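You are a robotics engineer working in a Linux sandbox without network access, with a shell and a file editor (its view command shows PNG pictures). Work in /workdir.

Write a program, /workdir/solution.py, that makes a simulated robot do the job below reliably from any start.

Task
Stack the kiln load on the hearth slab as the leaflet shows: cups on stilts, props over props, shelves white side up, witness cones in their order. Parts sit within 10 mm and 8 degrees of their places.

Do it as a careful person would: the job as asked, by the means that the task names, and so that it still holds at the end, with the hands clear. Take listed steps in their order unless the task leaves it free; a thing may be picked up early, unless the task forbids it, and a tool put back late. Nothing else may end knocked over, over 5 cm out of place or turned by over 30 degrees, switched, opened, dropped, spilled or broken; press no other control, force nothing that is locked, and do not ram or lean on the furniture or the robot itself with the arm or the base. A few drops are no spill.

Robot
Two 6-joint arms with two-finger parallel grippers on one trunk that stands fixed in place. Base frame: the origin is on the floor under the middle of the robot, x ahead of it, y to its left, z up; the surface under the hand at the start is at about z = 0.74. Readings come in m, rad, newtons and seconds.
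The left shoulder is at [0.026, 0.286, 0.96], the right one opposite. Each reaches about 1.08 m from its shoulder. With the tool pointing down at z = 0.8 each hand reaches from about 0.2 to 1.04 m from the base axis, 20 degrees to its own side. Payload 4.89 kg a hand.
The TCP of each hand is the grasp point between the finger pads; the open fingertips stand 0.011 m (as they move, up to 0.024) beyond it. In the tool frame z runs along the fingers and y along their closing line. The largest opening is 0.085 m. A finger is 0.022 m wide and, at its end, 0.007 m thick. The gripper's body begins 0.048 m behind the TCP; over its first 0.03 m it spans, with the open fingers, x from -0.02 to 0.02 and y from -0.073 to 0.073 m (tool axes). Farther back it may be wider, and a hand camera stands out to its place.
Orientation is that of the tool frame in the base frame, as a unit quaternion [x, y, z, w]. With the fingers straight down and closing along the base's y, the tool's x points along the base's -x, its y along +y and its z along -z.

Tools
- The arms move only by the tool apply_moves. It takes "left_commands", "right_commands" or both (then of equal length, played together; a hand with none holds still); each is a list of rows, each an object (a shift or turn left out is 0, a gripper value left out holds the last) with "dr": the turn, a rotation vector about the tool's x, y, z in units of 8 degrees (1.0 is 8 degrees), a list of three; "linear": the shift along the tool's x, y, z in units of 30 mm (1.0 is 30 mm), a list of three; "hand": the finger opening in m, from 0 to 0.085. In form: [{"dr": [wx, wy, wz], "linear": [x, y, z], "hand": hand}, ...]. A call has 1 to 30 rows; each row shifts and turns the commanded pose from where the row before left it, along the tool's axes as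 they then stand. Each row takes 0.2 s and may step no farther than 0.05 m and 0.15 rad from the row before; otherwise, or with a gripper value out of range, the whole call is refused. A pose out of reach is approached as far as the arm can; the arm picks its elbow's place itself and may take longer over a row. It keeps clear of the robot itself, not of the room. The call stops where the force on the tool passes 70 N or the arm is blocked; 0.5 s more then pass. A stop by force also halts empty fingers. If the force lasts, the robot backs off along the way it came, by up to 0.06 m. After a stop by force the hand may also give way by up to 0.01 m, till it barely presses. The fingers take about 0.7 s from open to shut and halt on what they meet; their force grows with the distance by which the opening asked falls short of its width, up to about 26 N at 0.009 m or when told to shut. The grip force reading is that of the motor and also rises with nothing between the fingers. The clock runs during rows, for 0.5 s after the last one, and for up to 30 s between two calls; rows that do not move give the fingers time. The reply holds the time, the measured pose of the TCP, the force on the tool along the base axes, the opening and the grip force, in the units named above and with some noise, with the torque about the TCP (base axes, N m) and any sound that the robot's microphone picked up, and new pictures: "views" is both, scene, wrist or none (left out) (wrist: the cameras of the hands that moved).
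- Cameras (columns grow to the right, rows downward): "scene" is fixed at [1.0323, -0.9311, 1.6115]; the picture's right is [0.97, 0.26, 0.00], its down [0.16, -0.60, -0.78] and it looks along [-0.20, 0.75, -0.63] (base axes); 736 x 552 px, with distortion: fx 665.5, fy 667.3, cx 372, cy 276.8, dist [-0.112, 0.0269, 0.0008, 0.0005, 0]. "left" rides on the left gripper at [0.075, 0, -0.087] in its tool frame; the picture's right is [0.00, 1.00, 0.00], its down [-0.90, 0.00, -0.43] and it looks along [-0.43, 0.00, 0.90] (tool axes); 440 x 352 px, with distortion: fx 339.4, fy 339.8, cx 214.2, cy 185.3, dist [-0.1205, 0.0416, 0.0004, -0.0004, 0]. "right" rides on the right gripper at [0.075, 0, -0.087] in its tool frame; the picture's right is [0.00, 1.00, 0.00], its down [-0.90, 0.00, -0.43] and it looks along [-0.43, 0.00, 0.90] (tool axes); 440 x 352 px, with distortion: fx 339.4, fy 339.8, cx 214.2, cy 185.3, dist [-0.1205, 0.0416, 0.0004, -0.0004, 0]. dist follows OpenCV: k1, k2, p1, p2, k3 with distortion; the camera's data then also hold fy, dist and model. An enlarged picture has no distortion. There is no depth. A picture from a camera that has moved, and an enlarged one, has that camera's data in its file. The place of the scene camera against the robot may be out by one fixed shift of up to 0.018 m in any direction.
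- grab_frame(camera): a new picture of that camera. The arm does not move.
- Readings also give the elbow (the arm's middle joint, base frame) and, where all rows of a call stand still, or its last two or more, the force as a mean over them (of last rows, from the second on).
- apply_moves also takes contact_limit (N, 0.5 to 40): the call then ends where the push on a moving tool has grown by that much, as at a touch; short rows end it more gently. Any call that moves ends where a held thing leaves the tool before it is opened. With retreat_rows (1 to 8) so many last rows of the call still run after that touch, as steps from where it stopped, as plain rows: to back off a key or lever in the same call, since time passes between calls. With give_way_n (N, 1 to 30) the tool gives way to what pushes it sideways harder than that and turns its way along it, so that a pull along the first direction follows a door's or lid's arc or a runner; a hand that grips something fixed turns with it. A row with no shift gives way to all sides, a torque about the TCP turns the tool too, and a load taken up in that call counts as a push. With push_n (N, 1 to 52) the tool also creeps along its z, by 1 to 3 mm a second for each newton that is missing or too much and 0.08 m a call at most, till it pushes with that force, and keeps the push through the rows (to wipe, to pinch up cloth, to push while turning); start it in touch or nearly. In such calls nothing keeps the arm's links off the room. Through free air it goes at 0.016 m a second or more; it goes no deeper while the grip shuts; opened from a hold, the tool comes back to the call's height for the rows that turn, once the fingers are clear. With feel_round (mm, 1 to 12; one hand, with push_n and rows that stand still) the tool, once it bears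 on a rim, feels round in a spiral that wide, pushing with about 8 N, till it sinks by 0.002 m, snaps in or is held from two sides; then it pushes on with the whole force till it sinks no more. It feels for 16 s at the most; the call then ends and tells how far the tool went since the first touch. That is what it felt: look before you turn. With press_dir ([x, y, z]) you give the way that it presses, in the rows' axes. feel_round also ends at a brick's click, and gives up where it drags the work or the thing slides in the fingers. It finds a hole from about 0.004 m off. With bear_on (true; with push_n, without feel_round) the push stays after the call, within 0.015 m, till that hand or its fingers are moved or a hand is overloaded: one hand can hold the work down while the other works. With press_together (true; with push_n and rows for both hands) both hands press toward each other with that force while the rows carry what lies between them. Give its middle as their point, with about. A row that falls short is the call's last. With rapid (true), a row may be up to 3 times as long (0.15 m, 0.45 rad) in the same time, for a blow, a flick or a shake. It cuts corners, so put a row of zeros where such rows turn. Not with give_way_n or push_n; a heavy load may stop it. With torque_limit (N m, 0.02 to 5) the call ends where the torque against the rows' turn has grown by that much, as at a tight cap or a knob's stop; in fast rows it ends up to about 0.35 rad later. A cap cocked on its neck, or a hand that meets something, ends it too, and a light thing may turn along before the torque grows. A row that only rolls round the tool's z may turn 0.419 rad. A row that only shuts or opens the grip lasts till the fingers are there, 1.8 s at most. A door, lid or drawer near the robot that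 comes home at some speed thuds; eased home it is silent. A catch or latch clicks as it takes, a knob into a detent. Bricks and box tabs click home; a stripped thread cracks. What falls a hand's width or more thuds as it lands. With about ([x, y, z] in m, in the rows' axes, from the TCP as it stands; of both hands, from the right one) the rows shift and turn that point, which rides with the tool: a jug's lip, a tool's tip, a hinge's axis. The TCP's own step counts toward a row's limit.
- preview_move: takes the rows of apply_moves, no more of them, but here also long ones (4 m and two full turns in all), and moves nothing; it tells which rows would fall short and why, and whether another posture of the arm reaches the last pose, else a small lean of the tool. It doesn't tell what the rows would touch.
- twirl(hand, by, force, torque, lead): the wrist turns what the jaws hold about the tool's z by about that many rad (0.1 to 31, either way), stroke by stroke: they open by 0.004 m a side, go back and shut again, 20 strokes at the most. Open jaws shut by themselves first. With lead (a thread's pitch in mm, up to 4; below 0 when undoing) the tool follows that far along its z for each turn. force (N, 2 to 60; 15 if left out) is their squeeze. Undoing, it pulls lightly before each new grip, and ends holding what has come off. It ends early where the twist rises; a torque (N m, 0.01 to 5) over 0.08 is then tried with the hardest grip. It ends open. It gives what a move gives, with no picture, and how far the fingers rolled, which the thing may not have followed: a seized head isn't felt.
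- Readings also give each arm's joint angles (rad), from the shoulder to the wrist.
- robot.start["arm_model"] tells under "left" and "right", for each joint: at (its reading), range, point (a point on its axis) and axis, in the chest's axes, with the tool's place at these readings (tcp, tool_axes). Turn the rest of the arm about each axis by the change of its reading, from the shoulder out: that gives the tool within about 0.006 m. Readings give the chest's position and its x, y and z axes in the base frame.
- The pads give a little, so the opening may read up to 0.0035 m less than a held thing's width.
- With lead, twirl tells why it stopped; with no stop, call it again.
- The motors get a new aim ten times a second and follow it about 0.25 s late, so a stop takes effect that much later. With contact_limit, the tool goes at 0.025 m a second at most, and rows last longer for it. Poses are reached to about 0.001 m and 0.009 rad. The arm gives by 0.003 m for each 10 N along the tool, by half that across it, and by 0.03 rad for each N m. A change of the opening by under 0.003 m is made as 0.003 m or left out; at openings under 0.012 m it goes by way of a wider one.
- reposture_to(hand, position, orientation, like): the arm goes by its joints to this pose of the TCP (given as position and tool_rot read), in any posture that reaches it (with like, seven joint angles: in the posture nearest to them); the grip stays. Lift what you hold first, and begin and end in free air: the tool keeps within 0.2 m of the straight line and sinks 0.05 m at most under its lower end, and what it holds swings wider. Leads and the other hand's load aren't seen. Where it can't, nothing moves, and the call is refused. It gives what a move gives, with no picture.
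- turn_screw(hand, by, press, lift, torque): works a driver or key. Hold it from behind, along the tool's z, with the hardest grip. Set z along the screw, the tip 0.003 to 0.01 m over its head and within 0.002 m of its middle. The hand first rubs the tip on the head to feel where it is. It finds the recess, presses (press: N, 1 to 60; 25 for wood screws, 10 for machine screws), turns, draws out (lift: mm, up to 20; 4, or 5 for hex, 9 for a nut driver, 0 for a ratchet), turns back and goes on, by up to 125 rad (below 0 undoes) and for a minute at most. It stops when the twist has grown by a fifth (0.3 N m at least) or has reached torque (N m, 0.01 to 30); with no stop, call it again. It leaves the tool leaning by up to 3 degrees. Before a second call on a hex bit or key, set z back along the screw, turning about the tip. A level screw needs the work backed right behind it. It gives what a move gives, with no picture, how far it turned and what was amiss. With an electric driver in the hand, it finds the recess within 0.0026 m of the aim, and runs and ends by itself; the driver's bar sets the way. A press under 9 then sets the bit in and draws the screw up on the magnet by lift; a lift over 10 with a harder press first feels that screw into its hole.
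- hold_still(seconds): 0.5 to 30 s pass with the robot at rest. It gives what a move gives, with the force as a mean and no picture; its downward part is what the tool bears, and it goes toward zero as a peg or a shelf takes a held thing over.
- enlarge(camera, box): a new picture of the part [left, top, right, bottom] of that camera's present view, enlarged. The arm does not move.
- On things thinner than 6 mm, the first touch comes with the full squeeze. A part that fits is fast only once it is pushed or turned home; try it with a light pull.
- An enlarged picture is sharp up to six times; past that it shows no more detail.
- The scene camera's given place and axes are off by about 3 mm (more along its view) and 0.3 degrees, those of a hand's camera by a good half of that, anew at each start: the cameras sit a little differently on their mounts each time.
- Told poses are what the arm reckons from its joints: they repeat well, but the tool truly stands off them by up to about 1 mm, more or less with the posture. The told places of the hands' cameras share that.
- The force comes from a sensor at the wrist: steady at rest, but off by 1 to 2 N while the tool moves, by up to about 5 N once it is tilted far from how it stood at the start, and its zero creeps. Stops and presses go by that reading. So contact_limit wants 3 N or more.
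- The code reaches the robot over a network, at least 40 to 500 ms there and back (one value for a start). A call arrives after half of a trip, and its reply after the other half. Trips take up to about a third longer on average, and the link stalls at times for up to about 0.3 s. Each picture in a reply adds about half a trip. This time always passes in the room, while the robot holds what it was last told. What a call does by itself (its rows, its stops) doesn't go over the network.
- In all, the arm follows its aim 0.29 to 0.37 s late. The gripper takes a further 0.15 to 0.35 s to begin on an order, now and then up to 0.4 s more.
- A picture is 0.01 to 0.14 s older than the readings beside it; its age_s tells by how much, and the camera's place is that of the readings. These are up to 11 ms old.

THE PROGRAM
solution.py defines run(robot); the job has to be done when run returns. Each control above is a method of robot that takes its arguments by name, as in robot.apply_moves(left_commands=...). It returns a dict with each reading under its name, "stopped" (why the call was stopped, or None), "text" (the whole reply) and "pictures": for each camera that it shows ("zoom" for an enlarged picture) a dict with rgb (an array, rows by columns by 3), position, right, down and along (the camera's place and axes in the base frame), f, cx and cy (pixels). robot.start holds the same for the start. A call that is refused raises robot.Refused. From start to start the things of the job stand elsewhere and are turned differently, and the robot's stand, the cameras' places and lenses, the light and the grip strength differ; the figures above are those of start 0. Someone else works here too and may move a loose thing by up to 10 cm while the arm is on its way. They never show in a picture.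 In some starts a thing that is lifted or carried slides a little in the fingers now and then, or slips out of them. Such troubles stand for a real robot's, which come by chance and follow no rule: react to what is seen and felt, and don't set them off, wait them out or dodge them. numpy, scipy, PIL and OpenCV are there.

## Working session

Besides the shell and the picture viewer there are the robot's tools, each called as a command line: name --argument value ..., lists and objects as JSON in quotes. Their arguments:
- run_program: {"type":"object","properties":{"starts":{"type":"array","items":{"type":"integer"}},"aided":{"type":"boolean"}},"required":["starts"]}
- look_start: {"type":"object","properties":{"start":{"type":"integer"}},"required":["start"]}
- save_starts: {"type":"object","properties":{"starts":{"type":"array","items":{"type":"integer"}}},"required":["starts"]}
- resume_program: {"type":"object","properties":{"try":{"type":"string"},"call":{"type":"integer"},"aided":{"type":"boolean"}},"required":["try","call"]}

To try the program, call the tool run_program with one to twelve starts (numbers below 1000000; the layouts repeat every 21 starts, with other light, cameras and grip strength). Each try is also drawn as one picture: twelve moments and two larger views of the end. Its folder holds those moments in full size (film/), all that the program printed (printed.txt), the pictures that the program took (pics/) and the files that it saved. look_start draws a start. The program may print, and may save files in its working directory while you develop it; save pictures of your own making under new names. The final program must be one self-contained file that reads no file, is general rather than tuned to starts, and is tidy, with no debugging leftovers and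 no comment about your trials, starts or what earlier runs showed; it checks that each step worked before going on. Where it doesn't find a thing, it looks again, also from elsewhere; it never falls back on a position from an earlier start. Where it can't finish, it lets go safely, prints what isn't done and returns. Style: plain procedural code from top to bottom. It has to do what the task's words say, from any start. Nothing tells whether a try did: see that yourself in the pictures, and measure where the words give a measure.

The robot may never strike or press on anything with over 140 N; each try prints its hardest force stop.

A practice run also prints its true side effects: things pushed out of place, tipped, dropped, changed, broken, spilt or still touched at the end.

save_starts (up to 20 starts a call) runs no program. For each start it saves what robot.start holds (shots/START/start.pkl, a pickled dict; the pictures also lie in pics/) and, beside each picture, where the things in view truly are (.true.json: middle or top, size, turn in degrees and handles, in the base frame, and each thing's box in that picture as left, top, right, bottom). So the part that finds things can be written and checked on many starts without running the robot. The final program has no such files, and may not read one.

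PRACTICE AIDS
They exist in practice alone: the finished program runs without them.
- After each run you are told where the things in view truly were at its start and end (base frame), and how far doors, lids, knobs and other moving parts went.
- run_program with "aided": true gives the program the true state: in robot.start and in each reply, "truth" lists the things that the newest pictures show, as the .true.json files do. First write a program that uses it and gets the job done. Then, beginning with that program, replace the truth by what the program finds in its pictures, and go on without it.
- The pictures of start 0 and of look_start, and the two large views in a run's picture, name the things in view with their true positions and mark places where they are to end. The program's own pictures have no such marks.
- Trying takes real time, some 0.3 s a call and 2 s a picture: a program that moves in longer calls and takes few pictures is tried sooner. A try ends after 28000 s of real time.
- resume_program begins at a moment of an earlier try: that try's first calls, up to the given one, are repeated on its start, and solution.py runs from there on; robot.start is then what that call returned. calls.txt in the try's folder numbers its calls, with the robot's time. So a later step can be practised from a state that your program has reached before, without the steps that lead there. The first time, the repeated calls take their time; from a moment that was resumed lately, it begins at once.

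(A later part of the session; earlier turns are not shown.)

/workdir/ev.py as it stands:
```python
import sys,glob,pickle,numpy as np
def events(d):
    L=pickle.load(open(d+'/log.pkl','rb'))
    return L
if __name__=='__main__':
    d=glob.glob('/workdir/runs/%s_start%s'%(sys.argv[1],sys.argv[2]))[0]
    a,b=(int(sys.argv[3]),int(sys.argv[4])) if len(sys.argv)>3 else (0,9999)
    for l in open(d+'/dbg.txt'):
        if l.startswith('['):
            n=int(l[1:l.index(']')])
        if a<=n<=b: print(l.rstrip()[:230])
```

run_program --starts '[265,266,282,283,284,285,286,287,288,289,290,291]' --aided true

```text
start 265: the program ran to its end; ended at 859 s after 271 calls; force stops 0; side effects: none; picture: runs/056_start265/film.png
truly, at the start (base frame, m): hearth slab middle [0.803, 0.031, 0.755], turned -45.0 degrees; tall kiln prop middle [0.667, -0.008, 0.772], turned -81.0 degrees; short kiln prop middle [0.521, 0.012, 0.765], turned 91.0 degrees; tall kiln prop middle [0.703, 0.26, 0.772], turned -110.0 degrees; short kiln prop middle [0.511, 0.181, 0.765], turned 31.0 degrees; tall kiln prop middle [0.596, 0.085, 0.772], turned 26.0 degrees; short kiln prop middle [0.663, 0.308, 0.765], turned 74.0 degrees; kiln stilt middle [0.569, -0.053, 0.746], turned 179.0 degrees; chalky espresso cup middle [0.626, -0.103, 0.761], turned -22.0 degrees; kiln stilt middle [0.667, 0.128, 0.746], turned 13.0 degrees; chalky espresso cup middle [0.488, -0.079, 0.761], turned 114.0 degrees; kiln shelf middle [1.012, -0.15, 0.826], turned 0.0 degrees; kiln shelf middle [1.055, -0.173, 0.826], turned 0.0 degrees; cone holder middle [0.625, 0.201, 0.746], turned 175.0 degrees; witness cone middle [0.928, -0.073, 0.76], turned -43.0 degrees; witness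 cone middle [0.803, -0.275, 0.76], turned -136.0 degrees
truly, at the end (base frame, m): hearth slab middle [0.803, 0.031, 0.755], turned -45.0 degrees; tall kiln prop middle [0.802, -0.054, 0.802], turned -77.0 degrees; tall kiln prop middle [0.719, 0.03, 0.802], turned -107.0 degrees; short kiln prop middle [0.718, 0.032, 0.869], turned 36.0 degrees; short kiln prop middle [0.802, -0.054, 0.869], turned 68.0 degrees; kiln stilt middle [0.839, 0.006, 0.776], turned 75.0 degrees; chalky espresso cup middle [0.839, 0.005, 0.804], turned 116.0 degrees; kiln shelf middle [0.803, 0.032, 0.839], turned -136.0 degrees; kiln shelf middle [0.801, 0.032, 0.898], turned -135.0 degrees; cone holder middle [0.796, 0.024, 0.85], turned -45.0 degrees; witness cone middle [0.793, 0.024, 0.868], turned 75.0 degrees; witness cone middle [0.817, 0.007, 0.868], turned -44.0 degrees; terracotta salt dish middle [0.795, 0.025, 0.914], turned 91.0 degrees
[270] The load is stacked.

start 266: the program ran to its end; ended at 962 s after 310 calls; force stops 0; side effects: none; picture: runs/056_start266/film.png
truly, at the start (base frame, m): hearth slab middle [0.806, 0.028, 0.755], turned -45.0 degrees; tall kiln prop middle [0.667, -0.028, 0.772], turned -44.0 degrees; short kiln prop middle [0.748, 0.305, 0.765], turned 108.0 degrees; tall kiln prop middle [0.7, 0.238, 0.772], turned -103.0 degrees; short kiln prop middle [0.481, 0.144, 0.765], turned -165.0 degrees; tall kiln prop middle [0.508, 0.185, 0.772], turned -43.0 degrees; short kiln prop middle [0.68, 0.177, 0.765], turned 148.0 degrees; kiln stilt middle [0.654, -0.113, 0.746], turned 68.0 degrees; chalky espresso cup middle [0.614, 0.193, 0.761], turned -143.0 degrees; kiln stilt middle [0.579, -0.078, 0.746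], turned 135.0 degrees; chalky espresso cup middle [0.635, 0.11, 0.761], turned 43.0 degrees; kiln shelf middle [1.006, -0.155, 0.826], turned 135.0 degrees; kiln shelf middle [1.037, -0.192, 0.826], turned 135.0 degrees; cone holder middle [0.725, -0.092, 0.746], turned -54.0 degrees; witness cone middle [0.62, -0.153, 0.76], turned -129.0 degrees; witness cone middle [0.674, -0.163, 0.76], turned 15.0 degrees
truly, at the end (base frame, m): hearth slab middle [0.806, 0.028, 0.755], turned -45.0 degrees; tall kiln prop middle [0.808, -0.056, 0.802], turned -45.0 degrees; short kiln prop middle [0.719, 0.028, 0.869], turned 109.0 degrees; tall kiln prop middle [0.72, 0.027, 0.802], turned -99.0 degrees; short kiln prop middle [0.807, -0.057, 0.869], turned -167.0 degrees; kiln stilt middle [0.841, 0.002, 0.776], turned -165.0 degrees; chalky espresso cup middle [0.844, 0.002, 0.804], turned 46.0 degrees; kiln shelf middle [0.808, 0.029, 0.839], turned -134.0 degrees; kiln shelf middle [0.807, 0.03, 0.898], turned -135.0 degrees; cone holder middle [0.8, 0.017, 0.85], turned -44.0 degrees; witness cone middle [0.8, 0.015, 0.868], turned -165.0 degrees; witness cone middle [0.82, -0.004, 0.868], turned -164.0 degrees; terracotta salt dish middle [0.798, 0.02, 0.914], turned -27.0 degrees
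[29] Trouble: a move was stopped: stopped in row 9 (right hand): the held thing left the tool; the commanded p
[32] Trouble: no hand can get at the first stilt
[163] Trouble: a move was stopped: stopped in row 2 (right hand): the held thing left the tool; the commanded 
[309] The load is stacked.

start 282: the program ran to its end; ended at 832 s after 272 calls; force stops 0; side effects: none; picture: runs/056_start282/film.png
truly, at the start (base frame, m): hearth slab middle [0.775, 0.064, 0.755], turned -43.0 degrees; tall kiln prop middle [0.62, 0.164, 0.772], turned -143.0 degrees; short kiln prop middle [0.588, 0.292, 0.765], turned -40.0 degrees; tall kiln prop middle [0.719, 0.345, 0.772], turned -106.0 degrees; short kiln prop middle [0.419, 0.052, 0.765], turned 72.0 degrees; tall kiln prop middle [0.688, 0.19, 0.772], turned -83.0 degrees; short kiln prop middle [0.666, 0.373, 0.765], turned -44.0 degrees; kiln stilt middle [0.521, 0.106, 0.746], turned -119.0 degrees; chalky espresso cup middle [0.636, -0.01, 0.761], turned 37.0 degrees; kiln stilt middle [0.711, -0.082, 0.746], turned -86.0 degrees; chalky espresso cup middle [0.472, 0.188, 0.761], turned -147.0 degrees; kiln shelf middle [1.014, -0.116, 0.826], turned 0.0 degrees; kiln shelf middle [1.049, -0.15, 0.826], turned 0.0 degrees; cone holder middle [0.638, -0.126, 0.746], turned -92.0 degrees; witness cone middle [0.898, -0.139, 0.76], turned -95.0 degrees; witness cone middle [0.886, -0.045, 0.76], turned 80.0 degrees
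truly, at the end (base frame, m): hearth slab middle [0.775, 0.064, 0.755], turned -43.0 degrees; tall kiln prop middle [0.779, -0.02, 0.802], turned 174.0 degrees; short kiln prop middle [0.691, 0.06, 0.869], turned -47.0 degrees; tall kiln prop middle [0.69, 0.06, 0.802], turned -83.0 degrees; short kiln prop middle [0.778, -0.021, 0.869], turned -48.0 degrees; kiln stilt middle [0.812, 0.039, 0.776], turned -43.0 degrees; chalky espresso cup middle [0.811, 0.04, 0.804], turned -145.0 degrees; kiln shelf middle [0.775, 0.065, 0.839], turned -133.0 degrees; kiln shelf middle [0.775, 0.064, 0.898], turned -132.0 degrees; cone holder middle [0.767, 0.053, 0.85], turned -42.0 degrees; witness cone middle [0.769, 0.055, 0.868], turned -42.0 degrees; witness cone middle [0.785, 0.035, 0.868], turned 78.0 degrees; terracotta salt dish middle [0.766, 0.056, 0.914], turned 98.0 degrees
[271] The load is stacked.

start 283: the program ran to its end; ended at 1100 s after 287 calls; force stops 0; side effects: none; picture: runs/056_start283/film.png
truly, at the start (base frame, m): hearth slab middle [0.796, 0.033, 0.755], turned -50.0 degrees; tall kiln prop middle [0.628, 0.131, 0.772], turned -115.0 degrees; short kiln prop middle [0.692, 0.162, 0.765], turned 148.0 degrees; tall kiln prop middle [0.683, 0.221, 0.772], turned 37.0 degrees; short kiln prop middle [0.475, 0.08, 0.765], turned -61.0 degrees; tall kiln prop middle [0.723, 0.315, 0.772], turned 152.0 degrees; short kiln prop middle [0.558, 0.129, 0.765], turned 19.0 degrees; kiln stilt middle [0.65, -0.021, 0.746], turned 18.0 degrees; chalky espresso cup middle [0.538, -0.022, 0.761], turned 79.0 degrees; kiln stilt middle [0.604, 0.218, 0.746], turned 168.0 degrees; chalky espresso cup middle [0.633, 0.35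, 0.761], turned 163.0 degrees; kiln shelf middle [0.942, -0.061, 0.826], turned 135.0 degrees; kiln shelf middle [0.97, -0.1, 0.826], turned 135.0 degrees; cone holder middle [0.735, -0.246, 0.746], turned 88.0 degrees; witness cone middle [0.623, -0.118, 0.76], turned -129.0 degrees; witness cone middle [0.649, -0.141, 0.76], turned 179.0 degrees
truly, at the end (base frame, m): hearth slab middle [0.796, 0.033, 0.755], turned -50.0 degrees; tall kiln prop middle [0.871, -0.104, 0.753], turned -135.0 degrees; short kiln prop middle [0.716, 0.05, 0.873], turned 126.0 degrees; tall kiln prop middle [0.713, 0.035, 0.804], turned 38.0 degrees; short kiln prop middle [0.759, -0.06, 0.855], turned -80.0 degrees; chalky espresso cup middle [0.832, -0.021, 0.803], turned 157.0 degrees; kiln shelf middle [0.793, 0.022, 0.837], turned -159.0 degrees; kiln shelf middle [0.805, -0.003, 0.892], turned -143.0 degrees; cone holder middle [0.778, 0.016, 0.847], turned -70.0 degrees; witness cone middle [0.778, 0.011, 0.864], turned 170.0 degrees; witness cone middle [0.787, -0.014, 0.86], turned 170.0 degrees; terracotta salt dish middle [0.824, -0.305, 0.751], turned 59.0 degrees
[250] Trouble: the second shelf does not stand where it was set down
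[261] Trouble: 'slab'
[261] CRASH Traceback (most recent call last):
  File "solution.py", line 2038, in attempt
    action(*argumen
[264] Trouble: 'slab'
 cup, green cup, first tall prop, second tall prop, third tall prop, first shelf, holder, yellow cone, pink cone, purple cone, first short prop, second short prop, third short prop, second shelf, dish

start 284: the program ran to its end; ended at 886 s after 292 calls; force stops 0; side effects: none; picture: runs/056_start284/film.png
truly, at the start (base frame, m): hearth slab middle [0.82, 0.04, 0.755], turned -44.0 degrees; tall kiln prop middle [0.75, 0.187, 0.772], turned 94.0 degrees; short kiln prop middle [0.651, 0.085, 0.765], turned 141.0 degrees; tall kiln prop middle [0.959, -0.031, 0.772], turned 12.0 degrees; short kiln prop middle [0.519, 0.068, 0.765], turned -23.0 degrees; tall kiln prop middle [0.616, 0.193, 0.772], turned 121.0 degrees; short kiln prop middle [0.558, -0.092, 0.765], turned 164.0 degrees; kiln stilt middle [0.425, 0.06, 0.746], turned -68.0 degrees; chalky espresso cup middle [0.717, -0.187, 0.761], turned -113.0 degrees; kiln stilt middle [0.722, 0.3, 0.746], turned 180.0 degrees; chalky espresso cup middle [0.688, 0.381, 0.761], turned 89.0 degrees; kiln shelf middle [0.99, -0.146, 0.826], turned 135.0 degrees; kiln shelf middle [1.027, -0.177, 0.826], turned 135.0 degrees; cone holder middle [0.626, -0.016, 0.746], turned -38.0 degrees; witness cone middle [0.67, -0.075, 0.76], turned -82.0 degrees; witness cone middle [0.876, -0.3, 0.76], turned -102.0 degrees
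truly, at the end (base frame, m): hearth slab middle [0.82, 0.04, 0.755], turned -44.0 degrees; tall kiln prop middle [0.821, -0.044, 0.802], turned 101.0 degrees; short kiln prop middle [0.821, -0.045, 0.869], turned 144.0 degrees; tall kiln prop middle [0.734, 0.039, 0.802], turned 13.0 degrees; short kiln prop middle [0.735, 0.039, 0.869], turned -25.0 degrees; kiln stilt middle [0.855, 0.015, 0.776], turned -161.0 degrees; chalky espresso cup middle [0.855, 0.015, 0.804], turned 90.0 degrees; kiln shelf middle [0.821, 0.041, 0.839], turned -133.0 degrees; kiln shelf middle [0.82, 0.041, 0.898], turned -134.0 degrees; cone holder middle [0.814, 0.031, 0.85], turned -43.0 degrees; witness cone middle [0.811, 0.032, 0.868], turned 77.0 degrees; witness cone middle [0.834, 0.011, 0.868], turned -163.0 degrees; terracotta salt dish middle [0.813, 0.032, 0.914], turned 48.0 degrees
[29] Trouble: a move was stopped: stopped in row 20 (right hand): the held thing left the tool; the commanded 
[142] Trouble: a move was stopped: stopped in row 6 (right hand): the held thing left the tool; the commanded 
[291] The load is stacked.

start 285: the program ran to its end; ended at 905 s after 288 calls; force stops 0; side effects: none; picture: runs/056_start285/film.png
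truly, at the start (base frame, m): hearth slab middle [0.795, 0.059, 0.755], turned -31.0 degrees; tall kiln prop middle [0.734, 0.32, 0.772], turned 137.0 degrees; short kiln prop middle [0.462, 0.157, 0.765], turned -154.0 degrees; tall kiln prop middle [0.588, 0.143, 0.772], turned -44.0 degrees; short kiln prop middle [0.611, 0.255, 0.765], turned -170.0 degrees; tall kiln prop middle [0.735, 0.398, 0.772], turned -28.0 degrees; short kiln prop middle [0.611, 0.337, 0.765], turned -93.0 degrees; kiln stilt middle [0.583, 0.206, 0.746], turned 49.0 degrees; chalky espresso cup middle [0.557, -0.057, 0.761], turned 158.0 degrees; kiln stilt middle [0.504, 0.067, 0.746], turned -1.0 degrees; chalky espresso cup middle [0.68, -0.105, 0.761], turned 28.0 degrees; kiln shelf middle [1.022, -0.139, 0.826], turned 0.0 degrees; kiln shelf middle [1.054, -0.175, 0.826], turned 0.0 degrees; cone holder middle [0.748, -0.319, 0.746], turned 38.0 degrees; witness cone middle [0.886, -0.106, 0.76], turned 93.0 degrees; witness cone middle [0.606, -0.165, 0.76], turned 150.0 degrees
truly, at the end (base frame, m): hearth slab middle [0.795, 0.059, 0.755], turned -31.0 degrees; tall kiln prop middle [0.712, 0.039, 0.802], turned 141.0 degrees; short kiln prop middle [0.712, 0.039, 0.869], turned -165.0 degrees; tall kiln prop middle [0.814, -0.023, 0.802], turned -29.0 degrees; short kiln prop middle [0.814, -0.022, 0.869], turned -90.0 degrees; kiln stilt middle [0.761, 0.088, 0.776], turned 91.0 degrees; chalky espresso cup middle [0.76, 0.087, 0.804], turned 156.0 degrees; kiln shelf middle [0.796, 0.058, 0.839], turned -121.0 degrees; kiln shelf middle [0.796, 0.059, 0.898], turned -121.0 degrees; cone holder middle [0.79, 0.05, 0.85], turned -31.0 degrees; witness cone middle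 [0.791, 0.049, 0.868], turned -150.0 degrees; witness cone middle [0.813, 0.035, 0.868], turned -152.0 degrees; terracotta salt dish middle [0.789, 0.05, 0.914], turned 86.0 degrees
[194] Trouble: the cone did not meet the holder
[287] The load is stacked.

start 286: the program ran to its end; ended at 814 s after 269 calls; force stops 0; side effects: none; picture: runs/056_start286/film.png
truly, at the start (base frame, m): hearth slab middle [0.803, 0.031, 0.755], turned -45.0 degrees; tall kiln prop middle [0.667, -0.008, 0.772], turned -81.0 degrees; short kiln prop middle [0.521, 0.012, 0.765], turned 91.0 degrees; tall kiln prop middle [0.703, 0.26, 0.772], turned -110.0 degrees; short kiln prop middle [0.511, 0.181, 0.765], turned 31.0 degrees; tall kiln prop middle [0.596, 0.085, 0.772], turned 26.0 degrees; short kiln prop middle [0.663, 0.308, 0.765], turned 74.0 degrees; kiln stilt middle [0.569, -0.053, 0.746], turned 179.0 degrees; chalky espresso cup middle [0.626, -0.103, 0.761], turned -22.0 degrees; kiln stilt middle [0.667, 0.128, 0.746], turned 13.0 degrees; chalky espresso cup middle [0.488, -0.079, 0.761], turned 114.0 degrees; kiln shelf middle [1.012, -0.15, 0.826], turned 0.0 degrees; kiln shelf middle [1.055, -0.173, 0.826], turned 0.0 degrees; cone holder middle [0.625, 0.201, 0.746], turned 175.0 degrees; witness cone middle [0.928, -0.073, 0.76], turned -43.0 degrees; witness cone middle [0.803, -0.275, 0.76], turned -136.0 degrees
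truly, at the end (base frame, m): hearth slab middle [0.803, 0.031, 0.755], turned -45.0 degrees; tall kiln prop middle [0.802, -0.054, 0.802], turned -86.0 degrees; tall kiln prop middle [0.717, 0.032, 0.802], turned -113.0 degrees; short kiln prop middle [0.718, 0.03, 0.869], turned 25.0 degrees; short kiln prop middle [0.802, -0.053, 0.869], turned 67.0 degrees; kiln stilt middle [0.836, 0.005, 0.776], turned 75.0 degrees; chalky espresso cup middle [0.835, 0.007, 0.804], turned 171.0 degrees; kiln shelf middle [0.801, 0.032, 0.839], turned -135.0 degrees; kiln shelf middle [0.802, 0.031, 0.898], turned -135.0 degrees; cone holder middle [0.79, 0.025, 0.85], turned -46.0 degrees; witness cone middle [0.788, 0.026, 0.868], turned 74.0 degrees; witness cone middle [0.811, 0.007, 0.868], turned -46.0 degrees; terracotta salt dish middle [0.794, 0.025, 0.914], turned 73.0 degrees
[268] The load is stacked.

start 287: the program ran to its end; ended at 889 s after 292 calls; force stops 0; side effects: none; picture: runs/056_start287/film.png
truly, at the start (base frame, m): hearth slab middle [0.806, 0.028, 0.755], turned -45.0 degrees; tall kiln prop middle [0.667, -0.028, 0.772], turned -44.0 degrees; short kiln prop middle [0.748, 0.305, 0.765], turned 108.0 degrees; tall kiln prop middle [0.7, 0.238, 0.772], turned -103.0 degrees; short kiln prop middle [0.481, 0.144, 0.765], turned -165.0 degrees; tall kiln prop middle [0.508, 0.185, 0.772], turned -43.0 degrees; short kiln prop middle [0.68, 0.177, 0.765], turned 148.0 degrees; kiln stilt middle [0.654, -0.113, 0.746], turned 68.0 degrees; chalky espresso cup middle [0.614, 0.193, 0.761], turned -143.0 degrees; kiln stilt middle [0.579, -0.078, 0.746], turned 135.0 degrees; chalky espresso cup middle [0.635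, 0.11, 0.761], turned 43.0 degrees; kiln shelf middle [1.006, -0.155, 0.826], turned 135.0 degrees; kiln shelf middle [1.037, -0.192, 0.826], turned 135.0 degrees; cone holder middle [0.725, -0.092, 0.746], turned -54.0 degrees; witness cone middle [0.62, -0.153, 0.76], turned -129.0 degrees; witness cone middle [0.674, -0.163, 0.76], turned 15.0 degrees
truly, at the end (base frame, m): hearth slab middle [0.806, 0.028, 0.755], turned -45.0 degrees; short kiln prop middle [0.805, -0.057, 0.869], turned 114.0 degrees; tall kiln prop middle [0.721, 0.029, 0.802], turned -100.0 degrees; short kiln prop middle [0.72, 0.029, 0.869], turned -158.0 degrees; tall kiln prop middle [0.806, -0.056, 0.802], turned -37.0 degrees; chalky espresso cup middle [0.78, 0.066, 0.804], turned -140.0 degrees; kiln stilt middle [0.78, 0.065, 0.776], turned -167.0 degrees; kiln shelf middle [0.807, 0.027, 0.839], turned -135.0 degrees; kiln shelf middle [0.806, 0.028, 0.898], turned -135.0 degrees; cone holder middle [0.799, 0.021, 0.85], turned -45.0 degrees; witness cone middle [0.8, 0.02, 0.868], turned -165.0 degrees; witness cone middle [0.818, 0.0, 0.868], turned -165.0 degrees; terracotta salt dish middle [0.798, 0.022, 0.914], turned -30.0 degrees
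[226] Trouble: the second short prop has moved
[291] The load is stacked.

start 288: the program ran to its end; ended at 971 s after 278 calls; force stops 0; side effects: none; picture: runs/056_start288/film.png
truly, at the start (base frame, m): hearth slab middle [0.807, 0.013, 0.755], turned -45.0 degrees; tall kiln prop middle [0.633, -0.116, 0.772], turned 50.0 degrees; short kiln prop middle [0.739, -0.163, 0.765], turned 155.0 degrees; tall kiln prop middle [0.552, 0.258, 0.772], turned 50.0 degrees; short kiln prop middle [0.646, 0.138, 0.765], turned 107.0 degrees; tall kiln prop middle [0.583, 0.124, 0.772], turned 9.0 degrees; short kiln prop middle [0.618, 0.294, 0.765], turned 143.0 degrees; kiln stilt middle [0.76, 0.159, 0.746], turned -167.0 degrees; chalky espresso cup middle [0.508, 0.085, 0.761], turned -14.0 degrees; kiln stilt middle [0.573, 0.047, 0.746], turned 57.0 degrees; chalky espresso cup middle [0.703, 0.421, 0.761], turned 154.0 degrees; kiln shelf middle [1.022, -0.121, 0.826], turned 135.0 degrees; kiln shelf middle [1.053, -0.158, 0.826], turned 135.0 degrees; cone holder middle [0.603, -0.042, 0.746], turned 103.0 degrees; witness cone middle [0.939, -0.186, 0.76], turned 128.0 degrees; witness cone middle [0.87, -0.332, 0.76], turned 178.0 degrees
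truly, at the end (base frame, m): hearth slab middle [0.807, 0.013, 0.755], turned -45.0 degrees; tall kiln prop middle [0.807, -0.072, 0.802], turned 51.0 degrees; short kiln prop middle [0.807, -0.073, 0.869], turned 152.0 degrees; tall kiln prop middle [0.721, 0.014, 0.802], turned 53.0 degrees; short kiln prop middle [0.722, 0.013, 0.869], turned 110.0 degrees; kiln stilt middle [0.782, 0.05, 0.776], turned -166.0 degrees; chalky espresso cup middle [0.784, 0.051, 0.804], turned -21.0 degrees; kiln shelf middle [0.807, 0.013, 0.839], turned -135.0 degrees; kiln shelf middle [0.807, 0.014, 0.898], turned -135.0 degrees; cone holder middle [0.797, 0.005, 0.85], turned -45.0 degrees; witness cone middle [0.795, 0.006, 0.868], turned 74.0 degrees; witness cone middle [0.816, -0.016, 0.868], turned -166.0 degrees; terracotta salt dish middle [0.8, 0.006, 0.914], turned -180.0 degrees
[258] Trouble: the dish has moved
[277] The load is stacked.

start 289: the program ran to its end; ended at 875 s after 272 calls; force stops 0; side effects: none; picture: runs/056_start289/film.png
truly, at the start (base frame, m): hearth slab middle [0.751, 0.006, 0.755], turned -136.0 degrees; tall kiln prop middle [0.627, 0.302, 0.772], turned 139.0 degrees; short kiln prop middle [0.659, 0.366, 0.765], turned -138.0 degrees; tall kiln prop middle [0.776, 0.377, 0.772], turned 140.0 degrees; short kiln prop middle [0.619, 0.071, 0.765], turned -124.0 degrees; tall kiln prop middle [0.644, 0.251, 0.772], turned -113.0 degrees; short kiln prop middle [0.492, 0.117, 0.765], turned 101.0 degrees; kiln stilt middle [0.612, 0.195, 0.746], turned 149.0 degrees; chalky espresso cup middle [0.542, -0.099, 0.761], turned 33.0 degrees; kiln stilt middle [0.593, 0.128, 0.746], turned -61.0 degrees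; chalky espresso cup middle [0.713, 0.202, 0.761], turned -152.0 degrees; kiln shelf middle [1.032, -0.14, 0.826], turned 0.0 degrees; kiln shelf middle [1.056, -0.182, 0.826], turned 0.0 degrees; cone holder middle [0.701, -0.214, 0.746], turned -42.0 degrees; witness cone middle [0.817, -0.213, 0.76], turned 38.0 degrees; witness cone middle [0.761, -0.152, 0.76], turned 71.0 degrees
truly, at the end (base frame, m): hearth slab middle [0.751, 0.006, 0.755], turned -136.0 degrees; tall kiln prop middle [0.753, 0.09, 0.802], turned 141.0 degrees; short kiln prop middle [0.753, 0.09, 0.869], turned -117.0 degrees; tall kiln prop middle [0.667, 0.005, 0.802], turned 147.0 degrees; short kiln prop middle [0.666, 0.007, 0.869], turned -128.0 degrees; tall kiln prop middle [0.794, -0.038, 0.802], turned -79.0 degrees; short kiln prop middle [0.794, -0.038, 0.869], turned 97.0 degrees; kiln stilt middle [0.726, -0.031, 0.776], turned -15.0 degrees; chalky espresso cup middle [0.726, -0.031, 0.804], turned -147.0 degrees; kiln shelf middle [0.751, 0.005, 0.839], turned -136.0 degrees; kiln shelf middle [0.752, 0.005, 0.898], turned -136.0 degrees; cone holder middle [0.745, 0.016, 0.85], turned -135.0 degrees; witness cone middle [0.727, -0.002, 0.868], turned -16.0 degrees; terracotta salt dish middle [0.745, 0.012, 0.914], turned 25.0 degrees
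[271] The load is stacked.

start 290: the program ran to its end; ended at 924 s after 272 calls; force stops 0; side effects: none; picture: runs/056_start290/film.png
truly, at the start (base frame, m): hearth slab middle [0.806, 0.028, 0.755], turned -45.0 degrees; tall kiln prop middle [0.63, -0.094, 0.772], turned -150.0 degrees; short kiln prop middle [0.682, 0.154, 0.765], turned 26.0 degrees; tall kiln prop middle [0.55, 0.218, 0.772], turned 169.0 degrees; short kiln prop middle [0.659, -0.022, 0.765], turned 59.0 degrees; tall kiln prop middle [0.777, 0.359, 0.772], turned -108.0 degrees; short kiln prop middle [0.647, 0.226, 0.765], turned 155.0 degrees; kiln stilt middle [0.566, -0.029, 0.746], turned 28.0 degrees; chalky espresso cup middle [0.601, 0.05, 0.761], turned 67.0 degrees; kiln stilt middle [0.488, 0.154, 0.746], turned 106.0 degrees; chalky espresso cup middle [0.674, 0.384, 0.761], turned 172.0 degrees; kiln shelf middle [0.976, -0.079, 0.826], turned 135.0 degrees; kiln shelf middle [1.0, -0.121, 0.826], turned 135.0 degrees; cone holder middle [0.702, -0.166, 0.746], turned 39.0 degrees; witness cone middle [0.812, -0.217, 0.76], turned -104.0 degrees; witness cone middle [0.496, 0.047, 0.76], turned -114.0 degrees
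truly, at the end (base frame, m): hearth slab middle [0.806, 0.028, 0.755], turned -45.0 degrees; tall kiln prop middle [0.72, 0.028, 0.802], turned -150.0 degrees; short kiln prop middle [0.806, -0.056, 0.869], turned 68.0 degrees; tall kiln prop middle [0.805, -0.057, 0.802], turned -108.0 degrees; short kiln prop middle [0.72, 0.028, 0.869], turned 162.0 degrees; kiln stilt middle [0.841, 0.002, 0.776], turned 74.0 degrees; chalky espresso cup middle [0.841, 0.002, 0.804], turned 168.0 degrees; kiln shelf middle [0.805, 0.029, 0.839], turned -135.0 degrees; kiln shelf middle [0.805, 0.029, 0.898], turned -135.0 degrees; cone holder middle [0.797, 0.019, 0.85], turned -46.0 degrees; witness cone middle [0.795, 0.02, 0.868], turned 74.0 degrees; witness cone middle [0.818, 0.002, 0.868], turned -46.0 degrees; terracotta salt dish middle [0.798, 0.021, 0.914], turned -133.0 degrees
[271] The load is stacked.

start 291: the program ran to its end; ended at 833 s after 268 calls; force stops 0; side effects: none; picture: runs/056_start291/film.png
truly, at the start (base frame, m): hearth slab middle [0.848, -0.005, 0.755], turned -36.0 degrees; tall kiln prop middle [0.713, 0.177, 0.772], turned 156.0 degrees; short kiln prop middle [0.775, -0.125, 0.765], turned 138.0 degrees; tall kiln prop middle [0.759, 0.152, 0.772], turned 101.0 degrees; short kiln prop middle [0.804, 0.321, 0.765], turned 143.0 degrees; tall kiln prop middle [0.739, 0.083, 0.772], turned 117.0 degrees; short kiln prop middle [0.624, 0.015, 0.765], turned 160.0 degrees; kiln stilt middle [0.584, -0.06, 0.746], turned -137.0 degrees; chalky espresso cup middle [0.684, 0.31, 0.761], turned -24.0 degrees; kiln stilt middle [0.469, 0.129, 0.746], turned 140.0 degrees; chalky espresso cup middle [0.616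, 0.205, 0.761], turned -152.0 degrees; kiln shelf middle [1.051, -0.164, 0.826], turned 135.0 degrees; kiln shelf middle [1.093, -0.188, 0.826], turned 135.0 degrees; cone holder middle [0.816, -0.259, 0.746], turned -28.0 degrees; witness cone middle [0.782, -0.191, 0.76], turned 85.0 degrees; witness cone middle [0.686, -0.144, 0.76], turned 135.0 degrees
truly, at the end (base frame, m): hearth slab middle [0.848, -0.005, 0.755], turned -36.0 degrees; tall kiln prop middle [0.861, -0.089, 0.802], turned 122.0 degrees; short kiln prop middle [0.765, -0.018, 0.869], turned 145.0 degrees; tall kiln prop middle [0.763, -0.019, 0.802], turned 115.0 degrees; short kiln prop middle [0.861, -0.09, 0.869], turned -127.0 degrees; chalky espresso cup middle [0.817, 0.026, 0.804], turned -20.0 degrees; kiln stilt middle [0.816, 0.026, 0.776], turned -155.0 degrees; kiln shelf middle [0.847, -0.005, 0.839], turned -125.0 degrees; kiln shelf middle [0.847, -0.004, 0.898], turned -125.0 degrees; cone holder middle [0.841, -0.014, 0.85], turned -36.0 degrees; witness cone middle [0.843, -0.012, 0.868], turned -37.0 degrees; witness cone middle [0.864, -0.031, 0.868], turned -156.0 degrees; terracotta salt dish middle [0.84, -0.012, 0.914], turned -172.0 degrees
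[267] The load is stacked.
```

```bash
cd /workdir && python3 chk.py 056; grep -h 'held .*True' runs/056_*/dbg.txt | cut -c1-120 | head -20
```

```text
start265 4.4 purple cone | 1 deg first stilt | tilt 0 first stilt
start266 5.7 purple cone | 1 deg first shelf | tilt 0 first stilt
start282 2.9 purple cone | 1 deg first stilt | tilt 0 first stilt
start283 99.0 purple cone | 20 deg holder | tilt 9 second tall prop
start284 3.2 purple cone | 3 deg second stilt | tilt 0 first stilt
start285 2.2 yellow cone | 2 deg first stilt | tilt 0 first stilt
start286 7.5 pink cone | 1 deg holder | tilt 0 first stilt
start287 3.4 green cup | 4 deg second stilt | tilt 0 first stilt
start288 4.0 pink cone | 4 deg second stilt | tilt 0 first stilt
start289 6.1 yellow cone | 3 deg first stilt | tilt 0 first stilt
start290 2.9 pink cone | 1 deg first stilt | tilt 0 first stilt
start291 2.9 pink cone | 1 deg first stilt | tilt 0 first stilt
[246]   held 0.92 True [-0.5 -0.   3.3] [ 0.   0.3 -0. ] open 9.2
[147]   held 0.82 True [ 4.8 -0.   2.8] [ 0.   4.1 -0. ] open 8.8
[118]   held 0.89 True [ 1.9 -0.   2.9] [ 0.   0.7 -0. ] open 9.2
[116]   held 0.86 True [-15.6  -0.    4. ] [ 0.  -1.2 -0. ] open 8.9
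[244]   held 0.90 True [-33.9  -0.   10.1] [-0.   0.3  0. ] open 8.9
[225]   held 0.79 True [2.  0.2 4.3] [-0.  -2.5  0. ] open 23.9
[244]   held 0.91 True [ 2.2  0.  -8.1] [ 0.  -0.4 -0. ] open 9.2
[98]   held 0.82 True [ 0.8 -0.9 25.8] [ 0.6  1.4 -0.2] open 24.0
[247]   held 0.89 True [-4.7 -0.   7. ] [ 0.  -5.4 -0. ] open 9.2
[116]   held 0.89 True [-3.4  0.   2.5] [ 0. -1. -0.] open 8.9
[247]   held 0.93 True [-2.6 -0.   2. ] [ 0.  -0.6 -0. ] open 8.9
[117]   held 0.83 True [ 0.6 -0.   3.5] [ 0.   0.5 -0. ] open 9.1
[243]   held 0.86 True [0.7 0.  3.1] [-0.  -0.6  0. ] open 9.1
```

```bash
cd /workdir; ls; wc -l src/*.py; python3 ev2.py 056 283 | tail -40
```

```text
base0.py
build.sh
calib.py
chk.py
dev.py
endview.py
ev.py
ev2.py
fake.py
final.sh
hold.py
kin.py
meas.py
midview.py
mk.sh
mont.py
pics
res.sh
runs
shots
solution.py
src
start0
tmp
vdev.py
   319 src/a_arm.py
   420 src/b_sight.py
    69 src/c_world.py
   320 src/d_find.py
   333 src/e_plan.py
   225 src/f_look.py
   405 src/g_do.py
     6 src/head.py
    66 src/z_base.py
    75 src/z_dev.py
    39 src/z_survey_test.py
    37 src/z_t.py
    40 src/z_t2.py
    27 src/z_t3.py
    28 src/z_t4.py
    48 src/z_top.py
  2457 total
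56_start283
   187 t=627.9 purple cone slid [  7.7   0.1 -41.7] base [-1.   0.9 42.4] tilt 0 open 0.0141
   189 t=630.3 purple cone slid [-2.7 -0.3 -0.2] base [-1.4  2.2 -0.4] tilt 0 open 0.0141
   190 t=633.0 purple cone slid [  6.4   0.6 -28.4] base [-0.3 -0.6 29.1] tilt 0 open 0.0141
   191 t=635.0 purple cone slid [ 0.2 -0.3 -2.6] base [-0.   0.4  2.6] tilt 0 open 0.0141
   193 t=639.1 purple cone slid [ 3.4  2.3 12. ] base [  1.4  -2.5 -12.4] tilt 0 open 0.0141
   194 t=643.6 purple cone slid [  0.7  -1.7 -14.1] base [-0.1  2.6 14. ] tilt 0 open 0.0141
   240 t=809.6 short kiln prop moved [0.712, 0.039, 0.869] -> [0.707, 0.078, 0.869] yaw 145.0->128.0 tilt 0
   240 t=809.6 short kiln prop moved [0.789, -0.052, 0.869] -> [0.755, -0.031, 0.869] yaw -60.0->-77.0 tilt 0
   240 t=809.6 cone holder moved [0.783, 0.024, 0.85] -> [0.772, 0.043, 0.85] yaw -51.0->-68.0 tilt 0
   240 t=809.6 witness cone moved [0.764, 0.047, 0.868] -> [0.759, 0.069, 0.868] yaw 72.0->54.0 tilt 0
   240 t=809.6 witness cone moved [0.784, 0.023, 0.868] -> [0.771, 0.041, 0.868] yaw -170.0->173.0 tilt 0
   248 t=845.7 tall kiln prop moved [0.789, -0.053, 0.803] -> [0.871, -0.104, 0.753] yaw -111.0->-135.0 tilt 90
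   248 t=845.7 short kiln prop moved [0.707, 0.078, 0.869] -> [0.716, 0.05, 0.873] yaw 128.0->126.0 tilt 9
   248 t=845.7 tall kiln prop moved [0.711, 0.039, 0.803] -> [0.713, 0.035, 0.804] yaw 38.0->38.0 tilt 9
   248 t=845.7 short kiln prop moved [0.755, -0.031, 0.869] -> [0.759, -0.06, 0.855] yaw -77.0->-80.0 tilt 9
   248 t=845.7 tall kiln prop moved [0.842, 0.071, 0.803] -> [0.843, 0.069, 0.803] yaw 135.0->135.0 tilt 5
   248 t=845.7 short kiln prop moved [0.842, 0.07, 0.869] -> [0.849, 0.037, 0.867] yaw -98.0->-118.0 tilt 9
   248 t=845.7 chalky espresso cup moved [0.829, 0.003, 0.804] -> [0.832, -0.021, 0.803] yaw 158.0->157.0 tilt 9
   248 t=845.7 kiln shelf moved [0.786, 0.048, 0.839] -> [0.805, -0.003, 0.892] yaw -156.0->-143.0 tilt 9
   248 t=845.7 cone holder moved [0.772, 0.043, 0.85] -> [0.778, 0.016, 0.847] yaw -68.0->-70.0 tilt 9
   248 t=845.7 witness cone moved [0.771, 0.041, 0.868] -> [0.768, 0.039, 0.869] yaw 173.0->52.0 tilt 9
   248 t=845.7 witness cone moved [0.759, 0.069, 0.868] -> [0.778, 0.011, 0.864] yaw 54.0->170.0 tilt 9
   287 t=1099.4 witness cone moved [0.768, 0.039, 0.869] -> [0.787, -0.014, 0.86] yaw 52.0->170.0 tilt 9
```

```bash
cd /workdir; python3 ev.py 056 283 228 275
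```

```text
[229]   down 0.5 [-0.3 -0.6] [ 0.5 -0.3  1.2]
[231]   look 0.92 [-0.3  0.2 -0. ] [-0. -0.  0.]
[231]   off [ 0.  -0.6 -0. ] -90.0
[234]    check second shelf 0.41 0.78 [-0.3 -1.7  0.3]
[234]    looked 0 []
[234] second shelf right 0.3 tilt 20
[235]   look 0.73 [ 0.4 -0.2  0.3] [ 0.1 -0.2 -0.1]
[236]   again 0.60 [0.5 0.5 0. ]
[238]   grip 8.9 43.5 [-0.1  0.2  0.4]
[244]   held 0.90 True [-33.9  -0.   10.1] [-0.   0.3  0. ] open 8.9
[247]   down 0.9 [0.2 0.2] [ 3.6 -2.1 -0.1]
[250]   look 0.21 [-1.8 -1.4 -0.4] [-0.1  0.   0.7]
[250] Trouble: the second shelf does not stand where it was set down
[257]    check first shelf 0.15 0.92 [ 2.3 -0.1  0.1]
[257]    check holder 0.03 0.70 [-2.3 -1.6 -0. ]
[257]    check yellow cone 0.00 1.00 [-0.9 -0.1  0. ]
[257]    check pink cone 0.00 1.00 [-2.1  6.5 -0. ]
[257]    check purple cone 0.00 1.00 [-0.5  0.3  0. ]
[257]    check first short prop 0.00 1.00 [ 1.8 -0.   0. ]
[257]    check second short prop 0.24 1.00 [0.5 1.8 0. ]
[257]    check third short prop 0.00 1.00 [-6.  -4.4 -0. ]
[257]    shelf 0.28 [917.  -70.7 836.2]
[257]    shelf 0.32 [794.6  27.6 870.9]
[257]    found holder 0.67 [617.1 433.4 801.6] tilt 25
[257]    found purple cone 0.65 [964.5 154.9 909. ] tilt 65
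[257]    looked 0 ['first shelf', 'second shelf', 'first short prop', 'second short prop', 'third short prop', 'yellow cone', 'pink cone']
[261]    check slab 0.19 0.80 [-0.   0.1 -0. ]
[261]    check blue cup 0.01 1.00 [-2.   1.5  0. ]
[261]    check green cup 0.00 1.00 [-0.4 -0.2 -0. ]
[261]    check first tall prop 0.00 1.00 [ 3.9 -1.4 -0. ]
[261]    check second tall prop 0.06 1.00 [-1.2 -2.4 -0. ]
[261]    check third tall prop 0.00 1.00 [2.  0.3 0. ]
[261] Trouble: 'slab'
[261] CRASH Traceback (most recent call last):
  File "solution.py", line 2038, in attempt
    action(*arguments)
    ~~~~~~^^^^^^^^^^^^
  File "solution.py", line 2017, in advance
    take_stock()
    ~~~~~~~~~~^^
  File "solution.py", line 1681, in take_stock
    find_shelf(name, pictures)
    ~~~~~~~~~~^^^^^^^^^^^^^^^^
  File "solution.py", line 1009, in find_shelf
    guesses = [(p - drop * UP, R) for drop in np.arange(0, 0.1, 0.02)] + [goal_of(name, state['places'])]
                                                                          ~~~~~~~^^^^^^^^^^^^^^^^^^^^^^^
  File "solution.py", line 1167, in goal_of
    return joined(*places['slab'], LOAD[name], np.eye(3))
                   ~~~~~~^^^^^^^^
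KeyError: 'slab'

[264]    check first stilt 0.12 1.00 [0.3 0.2 0. ]
[264]    check second stilt 0.08 1.00 [ 0.  -3.9 -0. ]
[264] Trouble: 'slab'
[264] CRASH Traceback (most recent call last):
  File "solution.py", line 2038, in attempt
    action(*arguments)
    ~~~~~~^^^^^^^^^^^^
  File "solution.py", line 2017, in advance
    take_stock()
    ~~~~~~~~~~^^
  File "solution.py", line 1681, in take_stock
    find_shelf(name, pictures)
    ~~~~~~~~~~^^^^^^^^^^^^^^^^
  File "solution.py", line 1009, in find_shelf
    guesses = [(p - drop * UP, R) for drop in np.arange(0, 0.1, 0.02)] + [goal_of(name, state['places'])]
                                                                          ~~~~~~~^^^^^^^^^^^^^^^^^^^^^^^
  File "solution.py", line 1167, in goal_of
    return joined(*places['slab'], LOAD[name], np.eye(3))
                   ~~~~~~^^^^^^^^
KeyError: 'slab'

[267] Trouble: 'slab'
[267] CRASH Traceback (most recent call last):
  File "solution.py", line 2038, in attempt
    action(*arguments)
    ~~~~~~^^^^^^^^^^^^
  File "solution.py", line 2017, in advance
    take_stock()
    ~~~~~~~~~~^^
  File "solution.py", line 1681, in take_stock
    find_shelf(name, pictures)
    ~~~~~~~~~~^^^^^^^^^^^^^^^^
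  File "solution.py", line 1009, in find_shelf
    guesses = [(p - drop * UP, R) for drop in np.arange(0, 0.1, 0.02)] + [goal_of(name, state['places'])]
                                                                          ~~~~~~~^^^^^^^^^^^^^^^^^^^^^^^
  File "solution.py", line 1167, in goal_of
    return joined(*places['slab'], LOAD[name], np.eye(3))
                   ~~~~~~^^^^^^^^
KeyError: 'slab'

[270] Trouble: 'slab'
[270] CRASH Traceback (most recent call last):
  File "solution.py", line 2038, in attempt
    action(*arguments)
    ~~~~~~^^^^^^^^^^^^
  File "solution.py", line 2017, in advance
    take_stock()
    ~~~~~~~~~~^^
  File "solution.py", line 1681, in take_stock
    find_shelf(name, pictures)
    ~~~~~~~~~~^^^^^^^^^^^^^^^^
  File "solution.py", line 1009, in find_shelf
    guesses = [(p - drop * UP, R) for drop in np.arange(0, 0.1, 0.02)] + [goal_of(name, state['places'])]
                                                                          ~~~~~~~^^^^^^^^^^^^^^^^^^^^^^^
  File "solution.py", line 1167, in goal_of
    return joined(*places['slab'], LOAD[name], np.eye(3))
                   ~~~~~~^^^^^^^^
KeyError: 'slab'

[273] Trouble: 'slab'
[273] CRASH Traceback (most recent call last):
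  File "solution.py", line 2038, in attempt
    action(*arguments)
    ~~~~~~^^^^^^^^^^^^
  File "solution.py", line 2017, in advance
    take_stock()
    ~~~~~~~~~~^^
  File "solution.py", line 1681, in take_stock
    find_shelf(name, pictures)
    ~~~~~~~~~~^^^^^^^^^^^^^^^^
  File "solution.py", line 1009, in find_shelf
    guesses = [(p - drop * UP, R) for drop in np.arange(0, 0.1, 0.02)] + [goal_of(name, state['places'])]
                                                                          ~~~~~~~^^^^^^^^^^^^^^^^^^^^^^^
  File "solution.py", line 1167, in goal_of
    return joined(*places['slab'], LOAD[name], np.eye(3))
                   ~~~~~~^^^^^^^^
KeyError: 'slab'
```

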